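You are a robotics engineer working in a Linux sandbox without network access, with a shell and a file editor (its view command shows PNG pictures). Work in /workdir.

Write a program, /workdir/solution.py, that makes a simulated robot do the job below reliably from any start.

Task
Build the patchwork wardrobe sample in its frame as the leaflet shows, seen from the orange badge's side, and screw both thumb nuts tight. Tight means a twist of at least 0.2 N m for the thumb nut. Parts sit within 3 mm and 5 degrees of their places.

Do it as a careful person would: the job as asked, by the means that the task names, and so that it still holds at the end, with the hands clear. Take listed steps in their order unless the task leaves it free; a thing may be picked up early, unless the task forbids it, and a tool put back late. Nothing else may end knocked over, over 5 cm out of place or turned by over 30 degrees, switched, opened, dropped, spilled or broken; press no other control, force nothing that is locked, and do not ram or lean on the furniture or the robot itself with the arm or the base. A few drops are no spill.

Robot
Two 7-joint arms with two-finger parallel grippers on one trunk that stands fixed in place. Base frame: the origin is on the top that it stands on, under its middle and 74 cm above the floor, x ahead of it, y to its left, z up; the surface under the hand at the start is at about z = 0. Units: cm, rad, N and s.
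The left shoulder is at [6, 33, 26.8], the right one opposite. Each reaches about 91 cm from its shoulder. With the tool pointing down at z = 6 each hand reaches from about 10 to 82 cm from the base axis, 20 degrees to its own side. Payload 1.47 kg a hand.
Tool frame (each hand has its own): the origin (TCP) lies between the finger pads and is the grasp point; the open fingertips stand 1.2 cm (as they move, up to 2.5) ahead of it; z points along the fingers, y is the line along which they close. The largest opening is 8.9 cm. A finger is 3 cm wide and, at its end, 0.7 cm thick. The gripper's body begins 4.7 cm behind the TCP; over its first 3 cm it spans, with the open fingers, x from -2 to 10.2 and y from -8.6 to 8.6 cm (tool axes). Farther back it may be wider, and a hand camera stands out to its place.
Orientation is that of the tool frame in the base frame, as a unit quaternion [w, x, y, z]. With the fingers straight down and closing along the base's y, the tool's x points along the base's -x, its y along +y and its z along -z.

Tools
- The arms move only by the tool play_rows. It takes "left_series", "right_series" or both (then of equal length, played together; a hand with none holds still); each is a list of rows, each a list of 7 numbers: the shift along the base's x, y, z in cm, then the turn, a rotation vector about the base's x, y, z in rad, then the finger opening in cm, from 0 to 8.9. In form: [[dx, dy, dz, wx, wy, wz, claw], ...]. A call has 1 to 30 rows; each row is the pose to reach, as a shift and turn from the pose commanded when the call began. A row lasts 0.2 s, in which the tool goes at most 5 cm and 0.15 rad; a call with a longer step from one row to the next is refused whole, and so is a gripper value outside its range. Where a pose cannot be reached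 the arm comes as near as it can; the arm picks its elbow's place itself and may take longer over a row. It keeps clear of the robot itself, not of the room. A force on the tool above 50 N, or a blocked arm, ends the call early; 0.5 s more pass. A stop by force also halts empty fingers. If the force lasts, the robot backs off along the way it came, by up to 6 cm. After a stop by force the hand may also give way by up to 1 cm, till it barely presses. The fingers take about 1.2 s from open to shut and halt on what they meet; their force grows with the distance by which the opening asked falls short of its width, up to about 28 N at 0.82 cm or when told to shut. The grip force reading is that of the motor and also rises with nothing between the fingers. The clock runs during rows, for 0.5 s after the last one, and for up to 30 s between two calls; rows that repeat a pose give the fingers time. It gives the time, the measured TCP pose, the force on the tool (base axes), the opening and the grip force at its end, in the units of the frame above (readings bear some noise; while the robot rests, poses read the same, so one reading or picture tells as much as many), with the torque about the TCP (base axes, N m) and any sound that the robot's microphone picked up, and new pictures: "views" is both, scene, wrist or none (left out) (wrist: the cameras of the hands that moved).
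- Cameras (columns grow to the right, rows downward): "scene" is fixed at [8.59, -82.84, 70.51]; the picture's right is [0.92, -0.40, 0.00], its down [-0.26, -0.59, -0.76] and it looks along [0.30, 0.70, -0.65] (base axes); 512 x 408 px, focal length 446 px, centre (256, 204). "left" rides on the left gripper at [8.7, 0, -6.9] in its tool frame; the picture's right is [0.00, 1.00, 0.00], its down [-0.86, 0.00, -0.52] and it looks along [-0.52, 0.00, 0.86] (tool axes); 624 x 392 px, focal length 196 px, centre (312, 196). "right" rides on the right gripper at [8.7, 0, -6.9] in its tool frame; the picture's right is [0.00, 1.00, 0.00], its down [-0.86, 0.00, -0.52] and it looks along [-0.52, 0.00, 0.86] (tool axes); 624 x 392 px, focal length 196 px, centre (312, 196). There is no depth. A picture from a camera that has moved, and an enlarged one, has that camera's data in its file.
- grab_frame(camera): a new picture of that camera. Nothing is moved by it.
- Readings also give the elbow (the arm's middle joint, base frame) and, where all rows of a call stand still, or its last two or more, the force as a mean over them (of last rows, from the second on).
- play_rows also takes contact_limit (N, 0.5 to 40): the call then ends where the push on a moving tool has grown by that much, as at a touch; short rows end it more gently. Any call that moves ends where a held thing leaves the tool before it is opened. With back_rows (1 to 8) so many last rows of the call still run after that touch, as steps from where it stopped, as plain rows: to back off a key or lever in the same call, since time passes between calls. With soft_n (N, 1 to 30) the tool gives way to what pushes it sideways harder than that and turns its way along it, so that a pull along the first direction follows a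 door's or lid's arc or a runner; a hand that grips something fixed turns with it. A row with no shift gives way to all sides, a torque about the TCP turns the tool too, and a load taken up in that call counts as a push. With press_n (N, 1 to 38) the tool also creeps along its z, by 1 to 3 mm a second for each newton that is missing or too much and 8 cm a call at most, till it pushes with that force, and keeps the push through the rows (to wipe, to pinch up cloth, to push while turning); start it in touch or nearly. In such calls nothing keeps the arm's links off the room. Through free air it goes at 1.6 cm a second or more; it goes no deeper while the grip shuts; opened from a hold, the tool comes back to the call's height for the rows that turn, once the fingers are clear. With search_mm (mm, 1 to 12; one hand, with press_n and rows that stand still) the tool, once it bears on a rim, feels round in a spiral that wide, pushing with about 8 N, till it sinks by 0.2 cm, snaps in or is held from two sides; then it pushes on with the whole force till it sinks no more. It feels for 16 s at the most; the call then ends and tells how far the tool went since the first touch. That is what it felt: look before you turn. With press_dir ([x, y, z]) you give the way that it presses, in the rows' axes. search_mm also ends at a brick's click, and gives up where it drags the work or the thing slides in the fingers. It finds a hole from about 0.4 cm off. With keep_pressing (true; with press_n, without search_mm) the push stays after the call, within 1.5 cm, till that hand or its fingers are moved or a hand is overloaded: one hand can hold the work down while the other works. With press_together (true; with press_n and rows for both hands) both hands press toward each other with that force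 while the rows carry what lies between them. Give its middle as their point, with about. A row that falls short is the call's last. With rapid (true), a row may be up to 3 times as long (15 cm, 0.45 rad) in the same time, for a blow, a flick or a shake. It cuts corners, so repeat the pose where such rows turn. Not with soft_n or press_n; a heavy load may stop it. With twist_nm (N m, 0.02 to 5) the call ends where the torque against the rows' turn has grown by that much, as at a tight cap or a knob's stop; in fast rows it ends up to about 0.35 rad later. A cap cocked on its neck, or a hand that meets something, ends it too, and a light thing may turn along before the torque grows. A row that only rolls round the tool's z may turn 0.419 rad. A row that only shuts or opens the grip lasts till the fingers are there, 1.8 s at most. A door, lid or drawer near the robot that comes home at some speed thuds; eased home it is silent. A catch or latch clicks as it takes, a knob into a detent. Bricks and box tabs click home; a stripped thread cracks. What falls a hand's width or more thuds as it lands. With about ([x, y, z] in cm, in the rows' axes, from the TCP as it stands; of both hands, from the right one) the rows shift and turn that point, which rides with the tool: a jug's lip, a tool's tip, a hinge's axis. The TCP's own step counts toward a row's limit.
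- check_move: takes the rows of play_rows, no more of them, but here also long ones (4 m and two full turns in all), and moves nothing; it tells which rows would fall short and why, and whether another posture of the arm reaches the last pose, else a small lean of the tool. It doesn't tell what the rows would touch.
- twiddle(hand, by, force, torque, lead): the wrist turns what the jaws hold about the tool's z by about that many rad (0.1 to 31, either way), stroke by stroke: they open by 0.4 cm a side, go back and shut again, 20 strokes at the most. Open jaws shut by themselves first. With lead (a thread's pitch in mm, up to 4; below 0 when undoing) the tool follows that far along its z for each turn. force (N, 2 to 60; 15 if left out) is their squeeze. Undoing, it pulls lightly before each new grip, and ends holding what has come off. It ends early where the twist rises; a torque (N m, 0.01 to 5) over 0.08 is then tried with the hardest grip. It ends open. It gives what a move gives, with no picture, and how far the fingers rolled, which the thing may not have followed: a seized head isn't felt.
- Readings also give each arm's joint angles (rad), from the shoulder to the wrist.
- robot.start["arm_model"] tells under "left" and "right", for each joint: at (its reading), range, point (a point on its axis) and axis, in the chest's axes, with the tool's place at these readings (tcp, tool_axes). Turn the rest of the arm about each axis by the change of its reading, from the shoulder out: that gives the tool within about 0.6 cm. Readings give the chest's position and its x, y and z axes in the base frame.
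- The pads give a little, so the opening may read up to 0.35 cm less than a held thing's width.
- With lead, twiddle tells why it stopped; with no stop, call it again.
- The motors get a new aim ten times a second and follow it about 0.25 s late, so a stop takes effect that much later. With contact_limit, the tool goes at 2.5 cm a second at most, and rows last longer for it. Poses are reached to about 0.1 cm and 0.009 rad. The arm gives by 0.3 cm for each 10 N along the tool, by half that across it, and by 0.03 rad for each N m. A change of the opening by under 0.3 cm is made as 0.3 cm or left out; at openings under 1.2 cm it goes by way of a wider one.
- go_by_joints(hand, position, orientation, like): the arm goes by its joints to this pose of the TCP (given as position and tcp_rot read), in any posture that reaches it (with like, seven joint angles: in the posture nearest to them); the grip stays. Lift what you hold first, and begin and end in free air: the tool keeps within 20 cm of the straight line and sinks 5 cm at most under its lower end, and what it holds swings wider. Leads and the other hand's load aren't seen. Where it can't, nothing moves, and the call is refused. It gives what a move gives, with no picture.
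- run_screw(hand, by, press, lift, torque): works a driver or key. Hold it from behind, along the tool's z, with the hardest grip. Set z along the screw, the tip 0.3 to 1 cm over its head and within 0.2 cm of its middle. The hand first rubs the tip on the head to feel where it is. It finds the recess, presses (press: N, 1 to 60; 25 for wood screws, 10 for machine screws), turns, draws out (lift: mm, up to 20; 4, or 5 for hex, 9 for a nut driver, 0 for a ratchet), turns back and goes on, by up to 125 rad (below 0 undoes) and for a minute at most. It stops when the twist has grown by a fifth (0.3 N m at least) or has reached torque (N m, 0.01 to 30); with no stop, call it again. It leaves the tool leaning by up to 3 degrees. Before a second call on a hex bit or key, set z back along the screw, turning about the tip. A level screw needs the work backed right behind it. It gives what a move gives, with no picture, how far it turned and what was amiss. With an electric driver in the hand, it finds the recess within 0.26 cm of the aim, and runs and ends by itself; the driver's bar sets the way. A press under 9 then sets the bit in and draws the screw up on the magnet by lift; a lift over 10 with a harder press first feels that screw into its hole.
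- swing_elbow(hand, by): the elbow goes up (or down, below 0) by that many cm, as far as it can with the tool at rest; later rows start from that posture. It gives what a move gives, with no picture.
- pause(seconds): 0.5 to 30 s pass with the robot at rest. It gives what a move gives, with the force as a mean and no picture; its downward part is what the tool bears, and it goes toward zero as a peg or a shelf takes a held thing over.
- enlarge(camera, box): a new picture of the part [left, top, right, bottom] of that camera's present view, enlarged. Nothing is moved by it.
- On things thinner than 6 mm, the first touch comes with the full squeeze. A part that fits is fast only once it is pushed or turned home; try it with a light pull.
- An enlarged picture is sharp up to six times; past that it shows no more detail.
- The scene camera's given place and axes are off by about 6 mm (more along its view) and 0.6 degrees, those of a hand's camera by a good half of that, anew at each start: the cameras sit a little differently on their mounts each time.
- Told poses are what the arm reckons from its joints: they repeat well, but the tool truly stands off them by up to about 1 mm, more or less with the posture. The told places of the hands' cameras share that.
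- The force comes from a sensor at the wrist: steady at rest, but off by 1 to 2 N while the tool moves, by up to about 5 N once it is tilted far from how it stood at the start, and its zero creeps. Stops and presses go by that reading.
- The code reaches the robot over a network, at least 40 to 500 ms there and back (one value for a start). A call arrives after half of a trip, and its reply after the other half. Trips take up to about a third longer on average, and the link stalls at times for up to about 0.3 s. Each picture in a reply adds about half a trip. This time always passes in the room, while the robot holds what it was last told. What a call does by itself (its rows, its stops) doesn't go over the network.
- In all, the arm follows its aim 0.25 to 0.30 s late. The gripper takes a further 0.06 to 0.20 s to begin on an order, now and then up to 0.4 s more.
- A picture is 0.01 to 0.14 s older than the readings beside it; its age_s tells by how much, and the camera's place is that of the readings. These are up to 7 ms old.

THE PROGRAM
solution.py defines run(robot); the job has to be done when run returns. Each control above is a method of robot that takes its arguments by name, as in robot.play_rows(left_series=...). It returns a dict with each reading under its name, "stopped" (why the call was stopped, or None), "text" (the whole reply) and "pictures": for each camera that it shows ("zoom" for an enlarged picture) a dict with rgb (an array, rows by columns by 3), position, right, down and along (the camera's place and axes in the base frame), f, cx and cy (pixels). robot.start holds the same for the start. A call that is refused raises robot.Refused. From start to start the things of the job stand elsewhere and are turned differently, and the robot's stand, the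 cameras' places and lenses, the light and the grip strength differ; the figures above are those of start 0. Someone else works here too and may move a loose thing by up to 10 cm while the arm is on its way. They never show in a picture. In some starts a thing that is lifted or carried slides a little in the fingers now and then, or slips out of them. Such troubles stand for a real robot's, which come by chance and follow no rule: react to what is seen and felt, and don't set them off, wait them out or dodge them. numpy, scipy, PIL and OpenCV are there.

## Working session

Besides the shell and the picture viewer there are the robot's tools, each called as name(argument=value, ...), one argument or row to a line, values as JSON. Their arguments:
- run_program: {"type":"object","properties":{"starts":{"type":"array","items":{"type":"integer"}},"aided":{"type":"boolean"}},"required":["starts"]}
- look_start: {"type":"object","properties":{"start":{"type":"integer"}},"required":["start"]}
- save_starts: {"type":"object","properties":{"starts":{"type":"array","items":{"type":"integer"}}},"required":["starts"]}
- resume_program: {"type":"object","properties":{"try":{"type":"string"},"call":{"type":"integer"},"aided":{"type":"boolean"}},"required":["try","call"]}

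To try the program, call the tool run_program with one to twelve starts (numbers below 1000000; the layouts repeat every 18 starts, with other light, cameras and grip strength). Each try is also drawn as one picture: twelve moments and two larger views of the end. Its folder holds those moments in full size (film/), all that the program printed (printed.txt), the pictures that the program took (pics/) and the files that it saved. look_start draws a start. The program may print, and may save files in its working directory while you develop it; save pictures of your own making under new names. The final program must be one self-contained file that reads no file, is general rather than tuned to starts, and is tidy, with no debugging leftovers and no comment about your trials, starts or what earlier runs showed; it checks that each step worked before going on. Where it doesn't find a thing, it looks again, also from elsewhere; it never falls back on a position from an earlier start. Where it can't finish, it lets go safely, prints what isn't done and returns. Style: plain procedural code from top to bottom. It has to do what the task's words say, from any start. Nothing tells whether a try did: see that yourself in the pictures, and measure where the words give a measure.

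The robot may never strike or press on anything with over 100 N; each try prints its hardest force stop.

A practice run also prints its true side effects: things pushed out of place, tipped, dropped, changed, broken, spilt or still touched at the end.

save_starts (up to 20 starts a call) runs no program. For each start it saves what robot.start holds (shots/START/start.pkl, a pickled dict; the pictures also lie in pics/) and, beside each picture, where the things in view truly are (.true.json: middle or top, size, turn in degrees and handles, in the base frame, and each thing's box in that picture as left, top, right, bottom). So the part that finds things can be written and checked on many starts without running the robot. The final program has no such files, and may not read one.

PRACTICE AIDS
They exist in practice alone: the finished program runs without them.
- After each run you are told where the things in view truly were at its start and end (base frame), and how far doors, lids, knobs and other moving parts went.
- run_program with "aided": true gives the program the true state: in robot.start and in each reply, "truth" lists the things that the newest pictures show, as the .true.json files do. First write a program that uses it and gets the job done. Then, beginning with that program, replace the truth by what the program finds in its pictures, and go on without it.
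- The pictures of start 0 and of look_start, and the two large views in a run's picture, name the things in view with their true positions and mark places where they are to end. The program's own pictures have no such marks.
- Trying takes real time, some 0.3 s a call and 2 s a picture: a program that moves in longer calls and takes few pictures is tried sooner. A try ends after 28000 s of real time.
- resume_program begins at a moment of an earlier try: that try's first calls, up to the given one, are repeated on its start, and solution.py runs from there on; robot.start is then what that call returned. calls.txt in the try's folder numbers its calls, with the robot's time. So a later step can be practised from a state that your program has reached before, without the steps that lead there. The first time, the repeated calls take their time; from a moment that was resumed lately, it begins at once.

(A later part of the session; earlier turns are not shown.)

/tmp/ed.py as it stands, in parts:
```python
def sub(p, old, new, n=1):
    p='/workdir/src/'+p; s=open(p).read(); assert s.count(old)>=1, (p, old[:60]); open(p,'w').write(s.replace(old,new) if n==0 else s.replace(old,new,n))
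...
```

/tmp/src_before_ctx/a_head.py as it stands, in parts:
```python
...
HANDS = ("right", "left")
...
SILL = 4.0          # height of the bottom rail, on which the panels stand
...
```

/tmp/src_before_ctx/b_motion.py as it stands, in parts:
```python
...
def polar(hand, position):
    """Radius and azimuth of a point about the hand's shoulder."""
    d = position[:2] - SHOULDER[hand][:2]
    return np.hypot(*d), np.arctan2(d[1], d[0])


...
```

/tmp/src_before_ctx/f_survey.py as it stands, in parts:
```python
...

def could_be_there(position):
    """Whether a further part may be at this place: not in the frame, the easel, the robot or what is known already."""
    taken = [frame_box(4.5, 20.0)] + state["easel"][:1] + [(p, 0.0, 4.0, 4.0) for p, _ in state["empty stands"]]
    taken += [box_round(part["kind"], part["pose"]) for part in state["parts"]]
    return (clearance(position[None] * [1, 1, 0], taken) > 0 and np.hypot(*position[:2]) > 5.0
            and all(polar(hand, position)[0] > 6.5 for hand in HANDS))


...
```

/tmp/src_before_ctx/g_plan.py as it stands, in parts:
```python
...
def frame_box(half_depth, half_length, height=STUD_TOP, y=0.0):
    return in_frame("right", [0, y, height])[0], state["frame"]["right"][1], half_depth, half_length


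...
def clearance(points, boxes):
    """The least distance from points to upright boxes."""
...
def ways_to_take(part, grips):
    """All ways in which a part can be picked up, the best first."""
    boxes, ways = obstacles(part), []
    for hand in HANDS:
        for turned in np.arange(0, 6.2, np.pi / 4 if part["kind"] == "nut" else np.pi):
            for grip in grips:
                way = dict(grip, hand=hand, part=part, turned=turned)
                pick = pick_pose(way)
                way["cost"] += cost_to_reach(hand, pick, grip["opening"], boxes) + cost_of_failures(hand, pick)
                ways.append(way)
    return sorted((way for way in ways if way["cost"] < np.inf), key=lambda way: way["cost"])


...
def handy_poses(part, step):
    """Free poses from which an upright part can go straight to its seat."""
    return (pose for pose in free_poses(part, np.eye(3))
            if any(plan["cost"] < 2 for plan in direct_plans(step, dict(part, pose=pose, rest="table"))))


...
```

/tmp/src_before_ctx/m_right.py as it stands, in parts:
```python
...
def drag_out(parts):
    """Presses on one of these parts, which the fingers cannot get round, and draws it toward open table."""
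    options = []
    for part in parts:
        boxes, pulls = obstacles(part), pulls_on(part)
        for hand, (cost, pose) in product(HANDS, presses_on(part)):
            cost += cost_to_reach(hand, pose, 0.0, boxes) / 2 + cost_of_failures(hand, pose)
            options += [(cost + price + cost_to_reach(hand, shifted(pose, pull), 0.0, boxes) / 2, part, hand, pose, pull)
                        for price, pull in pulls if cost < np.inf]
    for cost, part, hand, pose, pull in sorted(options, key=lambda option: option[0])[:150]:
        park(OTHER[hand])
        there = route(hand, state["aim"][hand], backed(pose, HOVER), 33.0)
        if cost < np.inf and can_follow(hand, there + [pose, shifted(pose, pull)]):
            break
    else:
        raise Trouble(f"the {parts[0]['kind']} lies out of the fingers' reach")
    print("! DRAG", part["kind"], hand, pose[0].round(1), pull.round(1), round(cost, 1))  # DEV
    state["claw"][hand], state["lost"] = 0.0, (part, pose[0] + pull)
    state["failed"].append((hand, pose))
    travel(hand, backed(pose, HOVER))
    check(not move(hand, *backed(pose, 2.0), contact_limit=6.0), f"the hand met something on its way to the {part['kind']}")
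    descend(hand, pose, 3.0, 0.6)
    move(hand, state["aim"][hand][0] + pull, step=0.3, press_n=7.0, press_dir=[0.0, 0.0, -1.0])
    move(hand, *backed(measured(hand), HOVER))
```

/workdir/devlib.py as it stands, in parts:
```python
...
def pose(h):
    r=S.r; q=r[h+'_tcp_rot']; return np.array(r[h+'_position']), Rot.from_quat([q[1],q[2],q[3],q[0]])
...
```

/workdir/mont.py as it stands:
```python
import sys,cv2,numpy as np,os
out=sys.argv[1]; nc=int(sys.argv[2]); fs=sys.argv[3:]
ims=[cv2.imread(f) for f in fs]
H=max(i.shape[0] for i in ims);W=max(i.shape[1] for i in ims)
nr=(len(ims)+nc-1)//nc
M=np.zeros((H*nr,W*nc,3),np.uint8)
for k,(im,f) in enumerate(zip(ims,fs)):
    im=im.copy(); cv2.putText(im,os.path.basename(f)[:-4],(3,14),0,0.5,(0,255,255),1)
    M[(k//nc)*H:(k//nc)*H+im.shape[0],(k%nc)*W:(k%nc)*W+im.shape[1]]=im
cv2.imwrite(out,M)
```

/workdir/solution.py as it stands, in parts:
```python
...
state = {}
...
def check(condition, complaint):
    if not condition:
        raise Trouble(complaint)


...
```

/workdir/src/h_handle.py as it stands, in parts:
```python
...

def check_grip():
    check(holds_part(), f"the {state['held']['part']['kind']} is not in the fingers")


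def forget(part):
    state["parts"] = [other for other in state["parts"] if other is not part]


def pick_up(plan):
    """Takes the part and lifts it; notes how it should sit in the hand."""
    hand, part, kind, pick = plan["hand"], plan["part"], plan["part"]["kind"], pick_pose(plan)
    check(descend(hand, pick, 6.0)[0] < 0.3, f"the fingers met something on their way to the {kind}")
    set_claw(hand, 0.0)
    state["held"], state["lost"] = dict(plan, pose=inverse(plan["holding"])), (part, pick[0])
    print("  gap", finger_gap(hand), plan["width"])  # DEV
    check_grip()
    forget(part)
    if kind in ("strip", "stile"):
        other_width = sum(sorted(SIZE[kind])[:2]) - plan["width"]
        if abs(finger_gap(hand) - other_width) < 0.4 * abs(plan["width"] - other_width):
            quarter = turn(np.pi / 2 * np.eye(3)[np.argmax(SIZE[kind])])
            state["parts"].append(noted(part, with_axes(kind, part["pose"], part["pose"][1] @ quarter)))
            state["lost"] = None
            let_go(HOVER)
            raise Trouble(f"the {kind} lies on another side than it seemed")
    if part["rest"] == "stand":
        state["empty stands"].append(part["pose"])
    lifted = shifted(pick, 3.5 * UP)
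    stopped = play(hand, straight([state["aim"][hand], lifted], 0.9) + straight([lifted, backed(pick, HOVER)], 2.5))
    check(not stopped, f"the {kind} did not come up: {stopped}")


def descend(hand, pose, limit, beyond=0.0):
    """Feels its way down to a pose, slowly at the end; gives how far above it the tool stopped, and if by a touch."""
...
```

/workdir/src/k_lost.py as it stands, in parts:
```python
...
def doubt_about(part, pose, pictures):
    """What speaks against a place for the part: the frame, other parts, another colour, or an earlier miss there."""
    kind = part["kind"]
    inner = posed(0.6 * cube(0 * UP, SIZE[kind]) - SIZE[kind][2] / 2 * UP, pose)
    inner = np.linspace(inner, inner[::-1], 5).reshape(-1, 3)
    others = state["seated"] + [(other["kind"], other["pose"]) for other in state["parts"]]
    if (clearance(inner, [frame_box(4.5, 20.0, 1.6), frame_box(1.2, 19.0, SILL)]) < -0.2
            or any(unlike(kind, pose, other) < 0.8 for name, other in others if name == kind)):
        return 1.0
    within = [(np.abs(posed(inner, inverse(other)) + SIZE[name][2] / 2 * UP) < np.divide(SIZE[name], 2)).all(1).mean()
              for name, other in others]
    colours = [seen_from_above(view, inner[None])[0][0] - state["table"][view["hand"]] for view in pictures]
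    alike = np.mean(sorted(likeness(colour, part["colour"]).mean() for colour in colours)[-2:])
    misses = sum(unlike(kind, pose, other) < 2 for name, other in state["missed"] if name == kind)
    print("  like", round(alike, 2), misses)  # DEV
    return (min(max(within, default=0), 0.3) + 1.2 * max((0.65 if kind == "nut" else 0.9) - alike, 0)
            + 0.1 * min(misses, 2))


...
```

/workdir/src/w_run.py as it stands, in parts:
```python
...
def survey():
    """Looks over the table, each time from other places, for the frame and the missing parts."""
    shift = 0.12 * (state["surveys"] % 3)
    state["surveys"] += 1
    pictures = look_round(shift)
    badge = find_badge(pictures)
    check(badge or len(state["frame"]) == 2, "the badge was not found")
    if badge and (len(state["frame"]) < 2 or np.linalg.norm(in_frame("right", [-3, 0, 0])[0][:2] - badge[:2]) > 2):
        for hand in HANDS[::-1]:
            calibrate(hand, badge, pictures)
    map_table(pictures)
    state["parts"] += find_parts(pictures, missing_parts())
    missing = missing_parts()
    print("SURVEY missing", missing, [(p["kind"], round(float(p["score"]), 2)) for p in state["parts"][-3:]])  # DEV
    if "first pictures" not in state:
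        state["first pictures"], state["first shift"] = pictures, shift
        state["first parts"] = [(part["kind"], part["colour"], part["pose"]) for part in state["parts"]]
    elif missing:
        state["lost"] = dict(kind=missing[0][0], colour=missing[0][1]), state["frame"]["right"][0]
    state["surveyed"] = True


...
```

View /workdir/runs/037_start133/film.png

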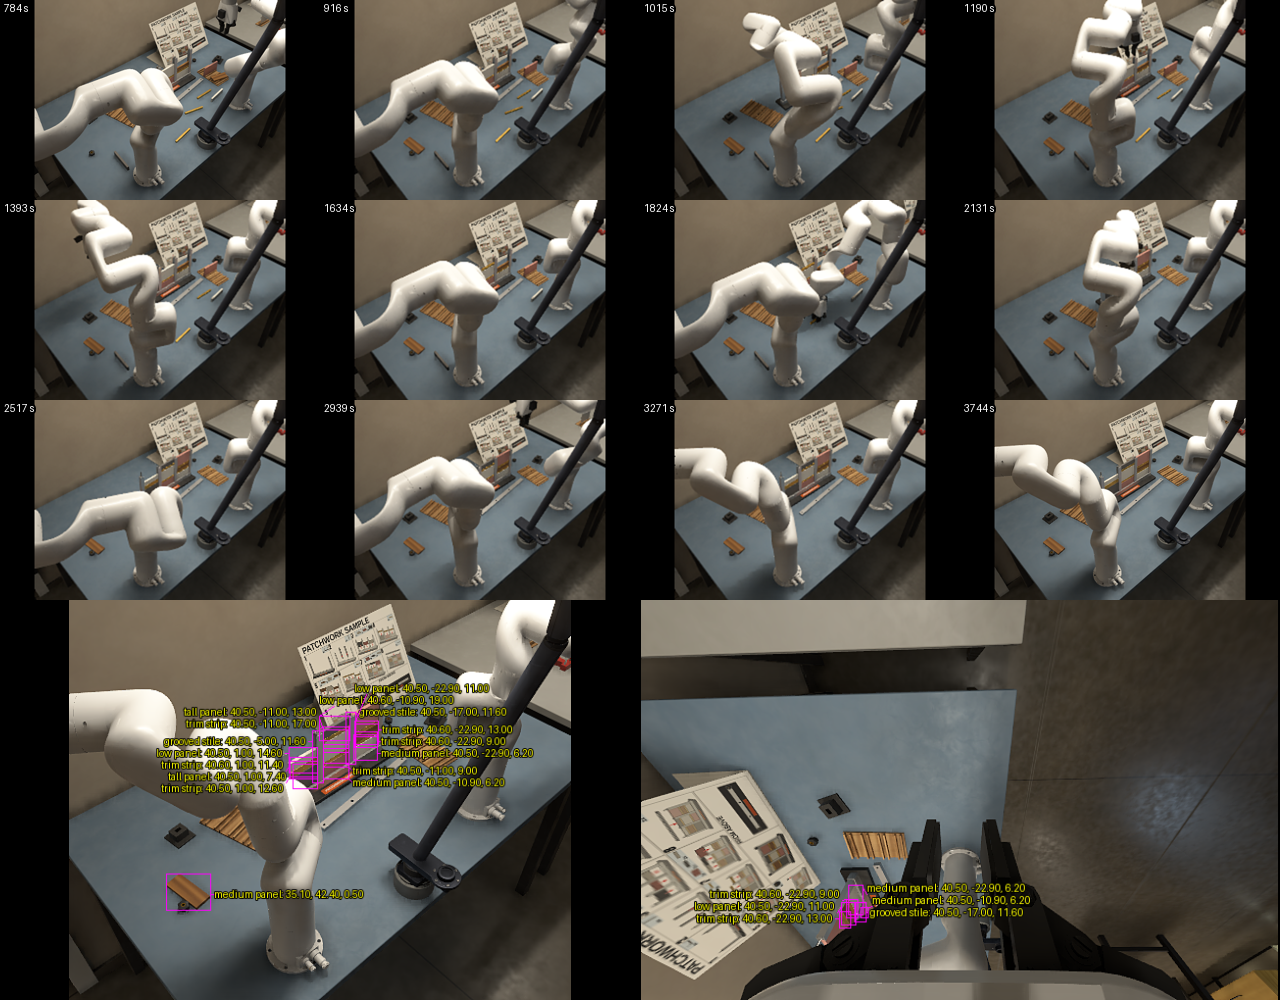

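```bash
cd /workdir && ls runs/036_start133 runs/036_start133/film runs/037_start133/film | head -60; python3 mont.py /tmp/a.png 2 $(ls runs/036_start133/film/*.png | sed -n '2p;3p;5p') $(ls runs/037_start133/film/*.png | sed -n '2p'); grep -n "" runs/036_start133/calls.txt | sed -n '528,548p' | cut -c1-100; sed -n '528,548p' runs/037_start133/calls.txt | cut -c1-100
```

```text
runs/036_start133:
calls.txt
dev.txt
film
film.png
log.pkl
pics
printed.txt
solution.py

runs/036_start133/film:
00_0s.png
01_79s.png
02_194s.png
03_383s.png
04_743s.png
05_1019s.png
06_1554s.png
07_2126s.png
08_2765s.png
09_3242s.png
10_3789s.png
11_4209s.png

runs/037_start133/film:
00_784s.png
01_916s.png
02_1015s.png
03_1190s.png
04_1393s.png
05_1634s.png
06_1824s.png
07_2131s.png
08_2517s.png
09_2939s.png
10_3271s.png
11_3744s.png
528:528 857.9 s check_move
529:529 861.3 s play_rows
530:530 861.4 s enlarge
531:531 867.4 s check_move
532:532 869.4 s play_rows
533:533 870.7 s swing_elbow
534:534 873.0 s play_rows
535:535 873.0 s enlarge
536:536 876.0 s play_rows
537:537 876.1 s enlarge
538:538 877.2 s play_rows
539:539 879.7 s play_rows
540:540 881.9 s play_rows
541:541 883.9 s play_rows
542:542 884.1 s check_move
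543:543 884.6 s play_rows
544:544 886.9 s play_rows
545:545 887.7 s play_rows
546:546 889.5 s play_rows
547:547 890.4 s play_rows
548:548 896.6 s play_rows
528 857.9 s check_move
529 861.3 s play_rows
530 861.4 s enlarge
531 867.4 s check_move
532 869.4 s play_rows
533 870.7 s swing_elbow
534 873.0 s play_rows
535 873.0 s enlarge
536 876.0 s play_rows
537 876.1 s enlarge
538 877.2 s play_rows
539 879.7 s play_rows
540 881.9 s play_rows
541 883.9 s play_rows
542 884.1 s check_move
543 890.1 s play_rows
544 892.4 s play_rows
545 893.2 s play_rows
546 894.6 s play_rows
547 895.5 s play_rows
548 901.7 s play_rows
```

View /tmp/a.png

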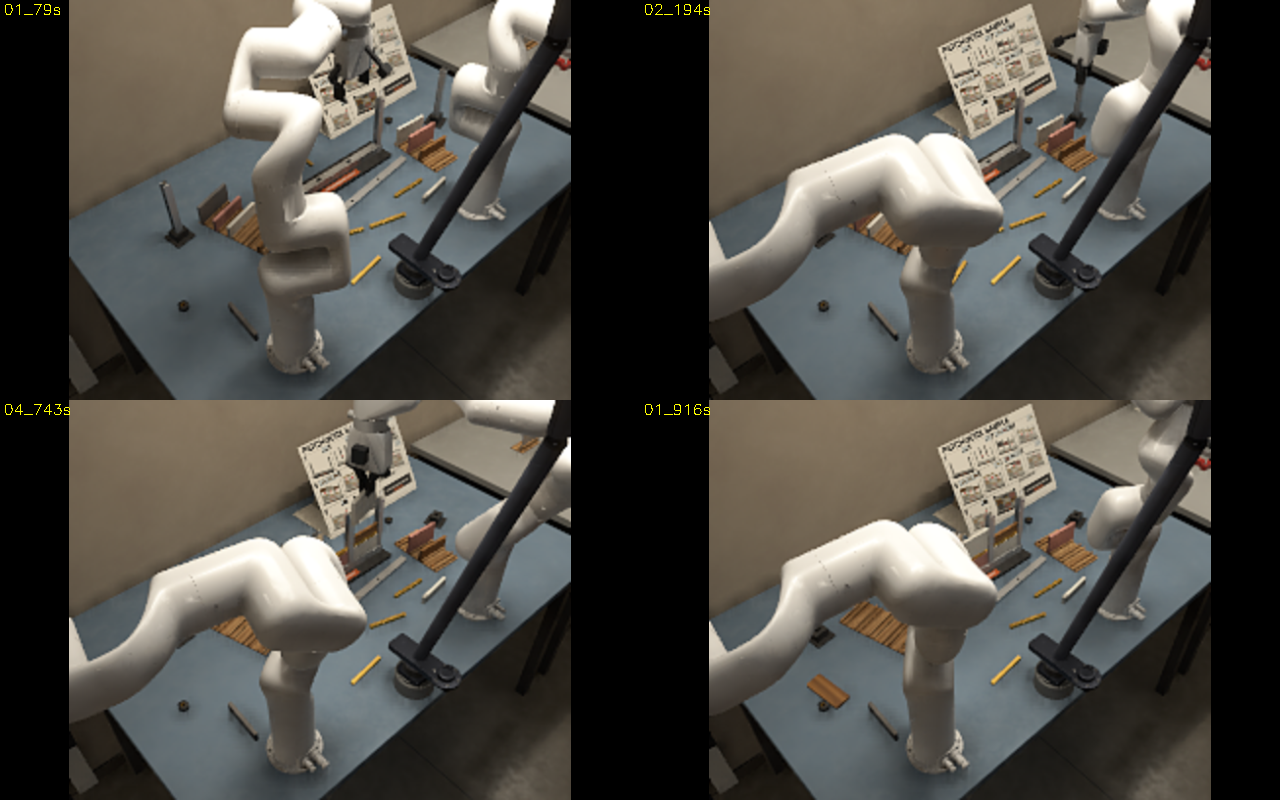

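```bash
cd /workdir && python3 - <<'E'
from ed import *
sub('f_survey.py','''def could_be_there(position):''','''def in_robot(position):
    return np.hypot(*position[:2]) < 5.0 or any(polar(hand, position)[0] < 6.5 for hand in HANDS)


def could_be_there(position):''')
sub('f_survey.py','''    return (clearance(position[None] * [1, 1, 0], taken) > 0 and np.hypot(*position[:2]) > 5.0
            and all(polar(hand, position)[0] > 6.5 for hand in HANDS))''','''    return clearance(position[None] * [1, 1, 0], taken) > 0 and not in_robot(position)''')
sub('k_lost.py','''frame_box(1.2, 19.0, SILL)]) < -0.2
''','''frame_box(1.2, 19.0, SILL)]) < -0.2 or in_robot(inner.mean(0))
''')
sub('k_lost.py','the frame, other parts, another colour, or an earlier miss there','things that are there, another colour, or an earlier miss')
sub('w_run.py','''[(p["kind"], round(float(p["score"]), 2))''','''[(p["kind"], round(float(p.get("score", 0)), 2))''')
E
./drill.sh nut
```

```text
(no output)
```

run_program(
  starts=[144,146,149,151],
)

```text
start 144: the program ran to its end; ended at 749 s after 445 calls; force stops 0; side effects: pd knob0 is still touched; picture: runs/038_start144/film.png
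truly, at the start (base frame, cm): grooved stile middle [47.1, 47.2, 10.6], turned -84.0 degrees; grooved stile middle [33.2, -39.6, 10.6], turned -83.0 degrees; tall panel middle [43.2, 31.4, 4.0], turned -97.0 degrees; trim strip middle [26.2, 18.0, 0.6], turned -80.0 degrees; medium panel middle [30.3, -26.0, 2.8], turned -90.0 degrees; trim strip middle [23.0, -11.3, 0.6], turned -88.0 degrees; low panel middle [44.3, -31.1, 1.4], turned -100.0 degrees; medium panel middle [38.4, 32.0, 2.8], turned -97.0 degrees; trim strip middle [18.5, -15.2, 0.6], turned -93.0 degrees; tall panel middle [39.9, -26.0, 4.0], turned -90.0 degrees; trim strip middle [54.4, 18.9, 0.6], turned 4.0 degrees; low panel middle [9.9, 17.1, 1.4], turned 75.0 degrees; medium panel middle [33.7, 32.6, 2.8], turned -97.0 degrees; trim strip middle [23.4, 1.3, 0.6], turned 127.0 degrees; low panel middle [23.2, 52.0, 1.4], turned -175.0 degrees; tall panel middle [35.1, -26.0, 4.0], turned -90.0 degrees
truly, at the end (base frame, cm): grooved stile middle [47.1, 47.2, 10.6], turned -84.0 degrees; grooved stile middle [33.2, -39.6, 10.6], turned -83.0 degrees; tall panel middle [43.2, 31.4, 4.0], turned -97.0 degrees; trim strip middle [26.2, 18.0, 0.6], turned -80.0 degrees; medium panel middle [30.3, -26.0, 2.8], turned -90.0 degrees; trim strip middle [23.0, -11.3, 0.6], turned -88.0 degrees; low panel middle [44.3, -31.1, 1.4], turned -100.0 degrees; medium panel middle [38.4, 31.5, 2.8], turned -97.0 degrees; trim strip middle [18.5, -15.2, 0.6], turned -93.0 degrees; tall panel middle [39.9, -26.0, 4.0], turned -90.0 degrees; trim strip middle [54.4, 18.9, 0.6], turned 4.0 degrees; medium panel middle [33.7, 32.6, 2.8], turned -97.0 degrees; trim strip middle [23.4, 1.3, 0.6], turned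 127.0 degrees; low panel middle [23.2, 52.0, 1.4], turned -175.0 degrees; tall panel middle [35.1, -26.0, 4.0], turned -90.0 degrees; top rail middle [31.9, 3.1, 0.7], turned -87.0 degrees
[110] !INJECT nut [39. 38. 32.]
[182] ! SEARCH nut [43.1 63.4  0.8] [-0.  0.  1.] 0.77 0.0
[193] !INJECT nut [43. 63.  8.]
[265] ! SEARCH nut [44.4 66.8  0.8] [-0. -0.  1.] 0.82 0.0
[276] !INJECT nut [44. 67.  5.]
[349] ! SEARCH nut [44.4 66.8  0.8] [0. 0. 1.] 0.84 0.0
[361] !INJECT nut [44. 67. 32.]
[434] ! SEARCH nut [29.7 67.6  0.8] [0. 0. 1.] 0.88 0.0
[445] left: drill done

start 146: the program ran to its end; ended at 1215 s after 764 calls; force stops 0; side effects: pd knob1 is still touched; picture: runs/038_start146/film.png
truly, at the start (base frame, cm): grooved stile middle [35.9, 15.5, 10.6], turned -98.0 degrees; grooved stile middle [37.2, -69.6, 10.6], turned -85.0 degrees; tall panel middle [44.7, 4.5, 4.0], turned -90.0 degrees; trim strip middle [54.0, -3.3, 0.6], turned 50.0 degrees; medium panel middle [30.4, -57.5, 2.8], turned -97.0 degrees; trim strip middle [17.7, -30.5, 0.6], turned 173.0 degrees; low panel middle [11.8, -67.7, 1.4], turned -128.0 degrees; medium panel middle [39.9, 4.6, 2.8], turned -90.0 degrees; trim strip middle [45.9, -48.9, 0.6], turned -173.0 degrees; tall panel middle [39.9, -58.6, 4.0], turned -97.0 degrees; trim strip middle [25.4, -21.1, 0.6], turned 120.0 degrees; low panel middle [49.4, 8.9, 1.4], turned 98.0 degrees; medium panel middle [35.1, 4.6, 2.8], turned -90.0 degrees; trim strip middle [8.2, -18.6, 0.6], turned -153.0 degrees; trim strip middle [9.8, -42.8, 0.6], turned 20.0 degrees; tall panel middle [35.1, -58.0, 4.0], turned -97.0 degrees
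truly, at the end (base frame, cm): grooved stile middle [35.9, 15.5, 10.6], turned -98.0 degrees; grooved stile middle [37.2, -69.6, 10.6], turned -85.0 degrees; tall panel middle [45.8, 8.3, 4.0], turned -81.0 degrees; trim strip middle [54.0, -3.3, 0.6], turned 50.0 degrees; medium panel middle [30.4, -57.5, 2.8], turned -97.0 degrees; trim strip middle [17.7, -30.5, 0.6], turned 173.0 degrees; low panel middle [11.8, -67.7, 1.4], turned -128.0 degrees; medium panel middle [41.0, 7.3, 2.8], turned -81.0 degrees; trim strip middle [45.9, -48.9, 0.6], turned -173.0 degrees; tall panel middle [39.9, -58.6, 4.0], turned -97.0 degrees; trim strip middle [25.4, -21.1, 0.6], turned 120.0 degrees; low panel middle [49.4, 8.9, 1.4], turned 98.0 degrees; medium panel middle [36.3, 6.4, 2.8], turned -81.0 degrees; trim strip middle [8.2, -18.6, 0.6], turned -153.0 degrees; low panel middle [17.4, -8.6, 1.4], turned 42.0 degrees; trim strip middle [9.8, -42.8, 0.6], turned 20.0 degrees
[108] !INJECT nut [23. 17. 25.]
[183] ! SEARCH nut [27.8  8.5  1.9] [ 0.17  0.99 -0.01] 0.78 0.0
[200] !INJECT nut [ 49. -34.  32.]
[275] ! SEARCH nut [ 55.  -43.9   0.9] [-0.  0.  1.] 0.86 0.0
[277] !PLAN ('nut', 'black', 1) left [27.8  7.6  1.9] 0.6 lay_down 414.1
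[286] Mishap: the nut is not in the fingers
[362] ! SEARCH nut [28.3  8.3  2. ] [-0.95  0.3  -0.  ] 0.77 0.0
[366] !PLAN ('nut', 'black', 1) right [28.3  7.5  2. ] 0.5 lay_down 557.5
[455] ! SEARCH nut [16.9  0.3  0.9] [0. 0. 1.] 0.88 0.0
[467] !INJECT nut [19. -1. 32.]
[540] ! SEARCH nut [45.1 12.7  1.3] [-1.  0.  0.] 0.43 0.0
[554] ! SEARCH nut [43.7 -1.3  0.9] [-0. -0. -1.] 0.46 0.05
[568] ! SEARCH nut [17.   0.2  1.3] [-0.  1.  0.] 0.01 0.0
[581] ! SEARCH nut [43.5 -1.3  1.3] [-1. -0. -0.] 0.84 0.05
[582] ! DRAG nut right [ 54.9 -43.6   4.3] [-3.1  7.4  0. ] -1.9
[665] ! SEARCH nut [ 52.  -36.5   0.9] [-0.  0.  1.] 0.83 0.0
[679] !INJECT nut [ 52. -37.   6.]
[753] ! SEARCH nut [ 51.9 -36.4   0.9] [-0. -0.  1.] 0.87 0.0
[764] left: drill done

start 149: the program ran to its end; ended at 3085 s after 1979 calls; force stops 0; side effects: pd knob0 on the floor; picture: runs/038_start149/film.png
truly, at the start (base frame, cm): grooved stile middle [50.1, 27.6, 10.6], turned -124.0 degrees; grooved stile middle [33.8, -61.9, 10.6], turned -86.0 degrees; tall panel middle [48.7, 16.3, 4.0], turned -85.0 degrees; trim strip middle [14.8, -3.0, 0.6], turned 164.0 degrees; medium panel middle [34.5, -49.0, 2.8], turned -92.0 degrees; trim strip middle [16.4, -16.1, 0.6], turned -147.0 degrees; low panel middle [17.0, -28.4, 1.4], turned -93.0 degrees; medium panel middle [43.9, 15.9, 2.8], turned -85.0 degrees; trim strip middle [24.8, -31.1, 0.6], turned -99.0 degrees; tall panel middle [44.1, -49.4, 4.0], turned -92.0 degrees; trim strip middle [21.4, 3.3, 0.6], turned 161.0 degrees; low panel middle [60.1, -8.4, 1.4], turned -71.0 degrees; medium panel middle [39.1, 15.5, 2.8], turned -85.0 degrees; trim strip middle [26.9, -18.3, 0.6], turned -91.0 degrees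; low panel middle [13.3, 14.9, 1.4], turned 109.0 degrees; trim strip middle [52.4, -29.9, 0.6], turned -108.0 degrees
truly, at the end (base frame, cm): grooved stile middle [50.1, 27.6, 10.6], turned -124.0 degrees; grooved stile middle [33.8, -61.9, 10.6], turned -86.0 degrees; tall panel middle [49.2, 16.4, 4.0], turned -87.0 degrees; trim strip middle [14.8, -3.0, 0.6], turned 164.0 degrees; medium panel middle [34.5, -49.0, 2.8], turned -92.0 degrees; trim strip middle [16.4, -16.1, 0.6], turned -147.0 degrees; low panel middle [17.0, -28.4, 1.4], turned -93.0 degrees; medium panel middle [44.4, 16.2, 2.8], turned -87.0 degrees; trim strip middle [24.8, -31.1, 0.6], turned -99.0 degrees; tall panel middle [44.1, -49.4, 4.0], turned -92.0 degrees; trim strip middle [21.4, 3.3, 0.6], turned 161.0 degrees; low panel middle [60.1, -8.4, 1.4], turned -71.0 degrees; medium panel middle [39.6, 15.9, 2.8], turned -87.0 degrees; trim strip middle [26.9, -18.3, 0.6], turned -91.0 degrees; trim strip middle [52.4, -29.9, 0.6], turned -108.0 degrees; tall panel middle [39.3, -49.2, 4.0], turned -92.0 degrees
[110] !INJECT nut [31. 37. 25.]
[182] ! SEARCH nut [30.8 37.1  0.8] [ 0.  0. -1.] 0.0 0.1
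[199] ! SEARCH nut [  9.2 -12.6  20. ] [-0.18  0.95  0.27] 0.3 0.0
[199] The nut was not found again.
[212] !INJECT nut [ 31. -44.  32.]
[287] ! SEARCH nut [ 32.  -38.8   0.9] [ 0. -0. -1.] 0.84 0.0
[288] !PLAN ('nut', 'black', 1) right [ 32.  -38.8   0. ] 1.0 lay_down 427.5
[301] Mishap: the right hand did not get to [23.  9. 12.]: stopped in row 9 (right hand): the held thing l
[377] ! SEARCH nut [23.9 28.2  0.8] [0. 0. 1.] 0.85 0.0
[393] !INJECT nut [25. 25. 32.]
[468] ! SEARCH nut [13.7 22.1  0.8] [-0. -0.  1.] 0.89 0.0
[505] ! DRAG nut right [13.3 22.1  4.5] [ 5.7 -5.7  0. ] -2.0
[588] ! SEARCH nut [13.6 22.2  0.8] [-0.  0.  1.] 0.89 0.0
[635] ! DRAG nut left [13.3 22.5  4.5] [ 5.7 -5.7  0. ] -1.6
[720] ! SEARCH nut [19.2 16.6  0.8] [ 0. -0.  1.] 0.76 0.0
[734] !INJECT nut [27.  7. 32.]
[807] ! SEARCH nut [32.1 21.8  1.2] [ 0. -1. -0.] 0.72 0.0
[809] !PLAN ('nut', 'black', 1) right [31.5 21.3  1.2] 0.5 lay_down 1258.7
[817] Mishap: the fingers met something on their way to the nut
[880] SURVEY missing [('nut', 'black')] [('stile', 0.41), ('stile', 0.41), ('nut', 0.41)]
[954] ! SEARCH nut [ -6.  -37.4   0.8] [-0.84 -0.41 -0.35] 0.51 0.0
[966] ! SEARCH nut [  3.7 -22.2   1.3] [ 0. -1. -0.] 0.0 0.0
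[969] !PLAN ('nut', 'black', 1) left [31.1 21.4  1.2] 1.0 lay_down 1499.1
[977] Mishap: the fingers met something on their way to the nut
...
[1945] ! SEARCH nut [  5.2 -25.1   3.6] [ 0.87 -0.19 -0.46] 0.47 0.0
[1954] ! SEARCH nut [ -2.6 -26.9   0.8] [-0. -0.  1.] 0.0 0.0
[1965] ! SEARCH nut [ -6.  -38.2   0.7] [-0.88 -0.32 -0.34] 0.52 0.0
[1966] !PLAN ('nut', 'black', 1) right [31.5 21.3  1.3] 0.6 lay_down 3034.2
[1974] Mishap: the fingers met something on their way to the nut
[1979] Not done: metal stile (left), metal stile (right), dark tall (left), red medium (middle), white medi

start 151: the program ran to its end; ended at 1273 s after 675 calls; force stops 0; side effects: pd knob1 is still touched; picture: runs/038_start151/film.png
truly, at the start (base frame, cm): grooved stile middle [51.9, 34.3, 10.6], turned -82.0 degrees; grooved stile middle [38.8, -55.1, 10.6], turned -72.0 degrees; tall panel middle [52.6, 22.5, 4.0], turned -74.0 degrees; trim strip middle [17.2, 16.8, 0.6], turned -69.0 degrees; medium panel middle [28.5, -40.7, 2.8], turned -92.0 degrees; trim strip middle [22.7, 1.8, 0.6], turned -113.0 degrees; low panel middle [17.1, -28.0, 1.4], turned -83.0 degrees; medium panel middle [48.0, 21.2, 2.8], turned -74.0 degrees; trim strip middle [23.1, -24.1, 0.6], turned -92.0 degrees; tall panel middle [38.1, -41.1, 4.0], turned -92.0 degrees; trim strip middle [54.9, -10.6, 0.6], turned -3.0 degrees; low panel middle [18.6, 37.8, 1.4], turned 177.0 degrees; medium panel middle [43.4, 19.8, 2.8], turned -74.0 degrees; trim strip middle [18.4, -10.4, 0.6], turned -107.0 degrees; low panel middle [34.2, 17.2, 2.0], turned -74.0 degrees; trim strip middle [10.4, 6.1, 0.6], turned 96.0 degrees
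truly, at the end (base frame, cm): grooved stile middle [51.9, 34.3, 10.6], turned -82.0 degrees; grooved stile middle [38.8, -55.1, 10.6], turned -72.0 degrees; tall panel middle [52.6, 22.5, 4.0], turned -74.0 degrees; trim strip middle [17.2, 16.8, 0.6], turned -69.0 degrees; medium panel middle [28.5, -40.7, 2.8], turned -92.0 degrees; trim strip middle [23.6, 1.5, 0.5], turned -117.0 degrees; low panel middle [17.1, -28.0, 1.4], turned -83.0 degrees; medium panel middle [48.0, 21.2, 2.8], turned -74.0 degrees; trim strip middle [23.1, -24.1, 0.6], turned -92.0 degrees; tall panel middle [38.1, -41.1, 4.0], turned -92.0 degrees; trim strip middle [54.9, -10.6, 0.6], turned -3.0 degrees; low panel middle [18.6, 37.8, 1.4], turned 177.0 degrees; medium panel middle [43.4, 19.8, 2.8], turned -74.0 degrees; trim strip middle [18.4, -10.4, 0.6], turned -107.0 degrees; low panel middle [34.2, 17.2, 2.0], turned -74.0 degrees; trim strip middle [10.4, 6.1, 0.6], turned 96.0 degrees
[111] !INJECT nut [31.  7. 32.]
[186] ! SEARCH nut [33.5 11.1  1.3] [-1. -0.  0.] 0.84 0.0
[199] !INJECT nut [33.  5. 32.]
[278] ! SEARCH nut [31.2  6.9  0.9] [-0. -0.  1.] 0.84 0.0
[290] !INJECT nut [31.  7. 19.]
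[366] ! SEARCH nut [34.2  7.8  1.3] [ 0. -1. -0.] 0.61 0.0
[368] !PLAN ('nut', 'black', 1) right [34.9  7.4  1.3] 3.4 lay_down 653.4
[452] ! SEARCH nut [16.8  3.1  1.3] [-1. -0. -0.] 0.83 0.0
[453] !PLAN ('nut', 'black', 1) right [16.   3.1  1.3] 1.0 lay_down 804.9
[550] ! SEARCH nut [11.9 -5.9  0.9] [ 0. -0.  1.] 0.79 0.0
[565] !INJECT nut [18. -3. 32.]
[643] ! SEARCH nut [6.9 7.  0.9] [0. 0. 1.] 0.9 0.0
[675] left: drill done
```

```bash
cd /workdir; grep -v -E "CANNOT|ELBOW|like" runs/038_start149/dev.txt | awk -F'[][]' '($2>=720 && $2<=1000) || ($2<200 && $2>100)' | cut -c1-220; cat t28.py t27.py
```

```text
[103] PART nut [ 0.02  0.14  0.01 -0.  ] [1.] table
[105] PART nut [ 0.01  0.01  0.   -0.  ] [1.] table
[107]   down -0.01 [0.04 0.01] [0.2, 0.2, 0.1] None
[108]   gap 2.68 2.6
[110] !INJECT nut [31. 37. 25.]
[110] Mishap: injected
[182] ! SEARCH nut [30.8 37.1  0.8] [ 0.  0. -1.] 0.0 0.1
[184] UNWIND left [0.047, -0.169, -0.4, 1.655, -0.065, 1.639, 0.061] None
[199] ! SEARCH nut [  9.2 -12.6  20. ] [-0.18  0.95  0.27] 0.3 0.0
[199] The nut was not found again.
[720] ! SEARCH nut [19.2 16.6  0.8] [ 0. -0.  1.] 0.76 0.0
[723] PLAN ('nut', 'black', 1) right [19.2 16.6  1.6] 1.0 set_in 1122.8
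[727] PART nut [-0.33  0.1   0.01 -0.  ] [1.] table
[729] PART nut [-0.01 -0.    0.01 -0.  ] [1.] table
[731]   down -0.07 [0.   0.04] [-0.3, -0.2, 0.7] None
[732]   gap 2.59 2.6
[734] !INJECT nut [27.  7. 32.]
[734] Mishap: injected
[807] ! SEARCH nut [32.1 21.8  1.2] [ 0. -1. -0.] 0.72 0.0
[809] !PLAN ('nut', 'black', 1) right [31.5 21.3  1.2] 0.5 lay_down 1258.7
[813] PART fallen nut [-0.37  0.14  0.01] [-0.  0. -0.] 0.76
[815] PART fallen nut [0.01 0.   0.01] [ 0. -0. -0.] 0.74
[817]   down 0.62 [-0.02  0.01] [-0.3, -0.3, 1.4] stopped in row 8 (right hand): the force on the tool changed by as muc
[817] Mishap: the fingers met something on their way to the nut
[822] UNWIND right [0.813, -0.155, 0.122, 1.656, 0.019, 1.639, -0.016] None
[880] SURVEY missing [('nut', 'black')] [('stile', 0.41), ('stile', 0.41), ('nut', 0.41)]
[938] UNWIND left [-0.216, -0.187, -0.59, 1.651, -0.106, 1.644, 0.094] None
[954] ! SEARCH nut [ -6.  -37.4   0.8] [-0.84 -0.41 -0.35] 0.51 0.0
[957] UNWIND right [-0.642, -0.236, -0.806, 1.648, -0.169, 1.656, 0.152] None
[966] ! SEARCH nut [  3.7 -22.2   1.3] [ 0. -1. -0.] 0.0 0.0
[969] !PLAN ('nut', 'black', 1) left [31.1 21.4  1.2] 1.0 lay_down 1499.1
[973] PART fallen nut [ 0.37 -0.14  0.02] [0. 0. 0.] 0.74
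[975] PART fallen nut [-0.03 -0.01  0.02] [-0.    0.   -0.01] 0.76
[977]   down 0.71 [ 0.02 -0.06] [-0.5, 0.4, 1.1] stopped in row 8 (left hand): the force on the tool changed by as much
[977] Mishap: the fingers met something on their way to the nut
# t28.py RUN call... : pictures taken at or after these calls
from ov import *
d,L=getlog(sys.argv[1]); ps=sorted([q for e in L for s,_ in e.get('shots',[]) for q in s],key=lambda p:int(p['file'].split('_')[0]))
ps+= [p for e in L if e['tag']=='best_fit' for p in e['pictures']]
ims=[]
for c in sys.argv[2:]:
    p=min((p for p in ps if int(p['file'].split('_')[0])>=int(c)),key=lambda p:int(p['file'].split('_')[0])); im=withrgb(d,p)['rgb']; cv2.putText(im,p['file'],(3,18),0,.6,(255,255,0),2); ims.append(im)
mont(ims,min(3,len(ims)),'/tmp/a.png',.7)
# t27.py RUN CALL : overlay of best_fit
from ov import *
d,L=getlog(sys.argv[1]); e=[e for e in L if e['tag']=='best_fit' and e['call']==int(sys.argv[2])][0]
state.update(e['state']); P=[withrgb(d,p) for p in e['pictures']]; _,kind,G=e['args']
for g in G[:3]:
  for w in turned_ways(kind,g):
    pose,share=fit_pose(P,kind,w,0.5,0.15); print(corners_of(kind,pose).mean(0).round(2),pose[1][:,2].round(2),pose[1][2].round(2),round(share,2))
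pose,share=best_fit(P,kind,G); print('best',corners_of(kind,pose).mean(0).round(2),pose[1][:,2].round(2),pose[1][2].round(2),round(share,2))
ims=[draw(p,project(p,posed(part_seen_from(kind,(p['position']-pose[0])@pose[1]),pose))) for p in P]
mont(ims,2,'/tmp/a.png',1)
```

```bash
cd /workdir; python3 t28.py 038_start149 175 179 182 800 813 815
```

```text
(no output)
```

View /tmp/a.png

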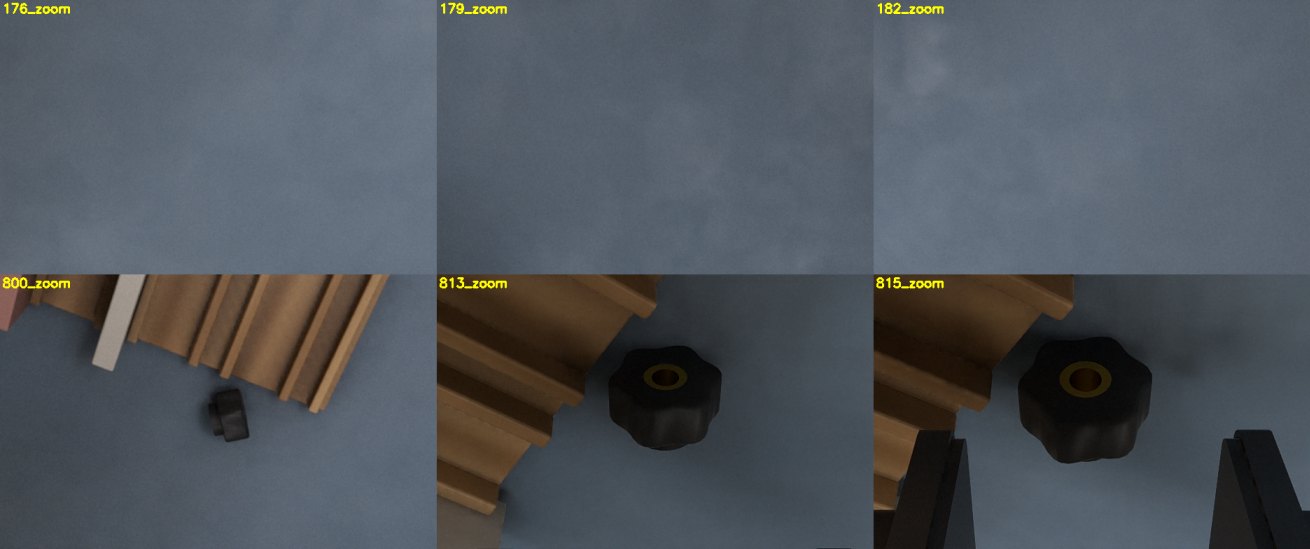

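```bash
cd /workdir && grep -v -E "ELBOW|like" runs/038_start149/dev.txt | awk -F'[][]' '($2>=468 && $2<=520) || ($2<650 && $2>630)' | cut -c1-200 | grep -v CANNOT;  grep -c CANNOT runs/038_start149/dev.txt; grep CANNOT runs/038_start149/dev.txt | awk -F'[][]' '($2>=468 && $2<=520)' | cut -c1-150 | sed -n '1,6p;30,34p'; grep -v -E "ELBOW|like|CANNOT" runs/038_start146/dev.txt | awk -F'[][]' '($2>=275 && $2<=390)' | cut -c1-200
```

```text
[468] ! SEARCH nut [13.7 22.1  0.8] [-0. -0.  1.] 0.89 0.0
[470] UNWIND left [0.548, -0.152, -0.042, 1.653, -0.009, 1.641, 0.009] None
[505] ! DRAG nut right [13.3 22.1  4.5] [ 5.7 -5.7  0. ] -2.0
[510]   down -0.01 [-0.04  0.06] [-0.1, 0.0, 1.4] stopped in row 11 (right hand): the force on the tool changed by as mu
[514] UNWIND right [0.977, -0.154, 0.239, 1.651, 0.035, 1.642, -0.031] None
[635] ! DRAG nut left [13.3 22.5  4.5] [ 5.7 -5.7  0. ] -1.6
[640]   down 0.02 [-0.01 -0.08] [1.2, 1.3, -0.4] stopped in row 10 (left hand): the force on the tool changed by as muc
114
[472] CANNOT right [14. 22.  3.] (row 25: the arm would meet the other arm; short by 2.6 cm and 0.035 r
[473] CANNOT right [14. 22.  3.] (row 25: the arm would meet the other arm; short by 2.2 cm and 0.07 ra
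[474] CANNOT right [14. 22.  3.] (row 24: the arm would meet the other arm; short by 0.5 cm and 0.0 rad
[475] CANNOT right [14. 22.  3.] (row 25: the arm would meet the other arm; short by 2.6 cm and 0.035 r
[476] CANNOT right [14. 22.  3.] (row 25: the arm would meet the other arm; short by 2.2 cm and 0.07 ra
[477] CANNOT right [14. 23.  3.] (row 26: the arm would meet the other arm; short by 0.7 cm and 0.017 r
[501] CANNOT right [20. 17.  4.] (row 24: the arm would meet the other arm; short by 1.8 cm and 0.052 r
[502] CANNOT right [19. 17.  4.] (row 26: the arm would meet the other arm; short by 2.3 cm and 0.052 r
[503] CANNOT right [19. 17.  4.] (row 25: the arm would meet the other arm; short by 1.7 cm and 0.017 r
[504] CANNOT right [19. 17.  4.] (row 24: the arm would meet the other arm; short by 3.1 cm and 0.087 r
[275] ! SEARCH nut [ 55.  -43.9   0.9] [-0.  0.  1.] 0.86 0.0
[277] !PLAN ('nut', 'black', 1) left [27.8  7.6  1.9] 0.6 lay_down 414.1
[281] PART fallen nut [-0.08 -0.12  0.01] [-0.01 -0.    0.01] 0.76
[283] PART fallen nut [-0.03 -0.05  0.04] [-0.01 -0.   -0.  ] 0.79
[285]   down 0.24 [0.04 0.05] [0.5, -0.1, 0.2] stopped in row 11 (left hand): the force on the tool changed by as muc
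[286]   gap 3.67 2.6
[286] Mishap: the nut is not in the fingers
[362] ! SEARCH nut [28.3  8.3  2. ] [-0.95  0.3  -0.  ] 0.77 0.0
[364] UNWIND left [-0.644, -0.234, -0.805, 1.648, -0.169, 1.656, 0.152] None
[366] !PLAN ('nut', 'black', 1) right [28.3  7.5  2. ] 0.5 lay_down 557.5
[371] PART fallen nut [ 0.02 -0.04  0.02] [-0.01  0.    0.  ] 0.86
[373] PART fallen nut [-0.   -0.05  0.04] [-0.01 -0.   -0.  ] 0.86
[375]   down 0.18 [0.02 0.03] [-0.4, -0.9, 1.3] stopped in row 11 (right hand): the force on the tool changed by as mu
[376]   gap 2.96 2.6
[383]   down 0.19 [0.04 0.06] [0.5, -0.5, 1.2] stopped in row 13 (right hand): the force on the tool changed by as mu
```

```bash
cd /workdir && python3 - <<'E'
from ed import *
sub('h_handle.py','''    check(descend(hand, pick, 6.0)[0] < 0.3, f"the fingers met''','''    part["failed grips"] = part.get("failed grips", 0) + 1
    check(descend(hand, pick, 6.0)[0] < 0.3, f"the fingers met''')
sub('h_handle.py','''    check_grip()
    forget(part)
''','''    check_grip()
    forget(part)
    part["failed grips"] = 0
''')
sub('g_plan.py','''    """All ways in which a part can be picked up, the best first."""
''','''    """All ways in which a part can be picked up, the best first; none if it lies low and has defeated two grips."""
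    if part.get("failed grips", 0) > 1 and (part["rest"] == "fallen" or part["kind"] == "nut"):
        return []
''')
sub('g_plan.py','''dict(part, pose=pose, rest="table"))))''','''{**part, "pose": pose, "rest": "table", "failed grips": 0})))''')
sub('m_right.py','''    state["claw"][hand], state["lost"] = 0.0, (part, pose[0] + pull)
''','''    state["claw"][hand], state["lost"], part["failed grips"] = 0.0, (part, pose[0] + pull), 0
''')
E
./build.sh src/x_dev.py; grep -n "failed grips" solution.py | cut -c1-160
```

```text
1044:    if part.get("failed grips", 0) > 1 and (part["rest"] == "fallen" or part["kind"] == "nut"):
1135:            if any(plan["cost"] < 2 for plan in direct_plans(step, {**part, "pose": pose, "rest": "table", "failed grips": 0})))
1253:    part["failed grips"] = part.get("failed grips", 0) + 1
1260:    part["failed grips"] = 0
2046:    state["claw"][hand], state["lost"], part["failed grips"] = 0.0, (part, pose[0] + pull), 0
```

```bash
cd /workdir && python3 - <<'E'
from ed import *
sub('g_plan.py','''{**part, "pose": pose, "rest": "table", "failed grips": 0})))''','''dict(part, pose=pose, rest="table"))))''')
E
./build.sh src/x_dev.py
```

```text
(no output)
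```

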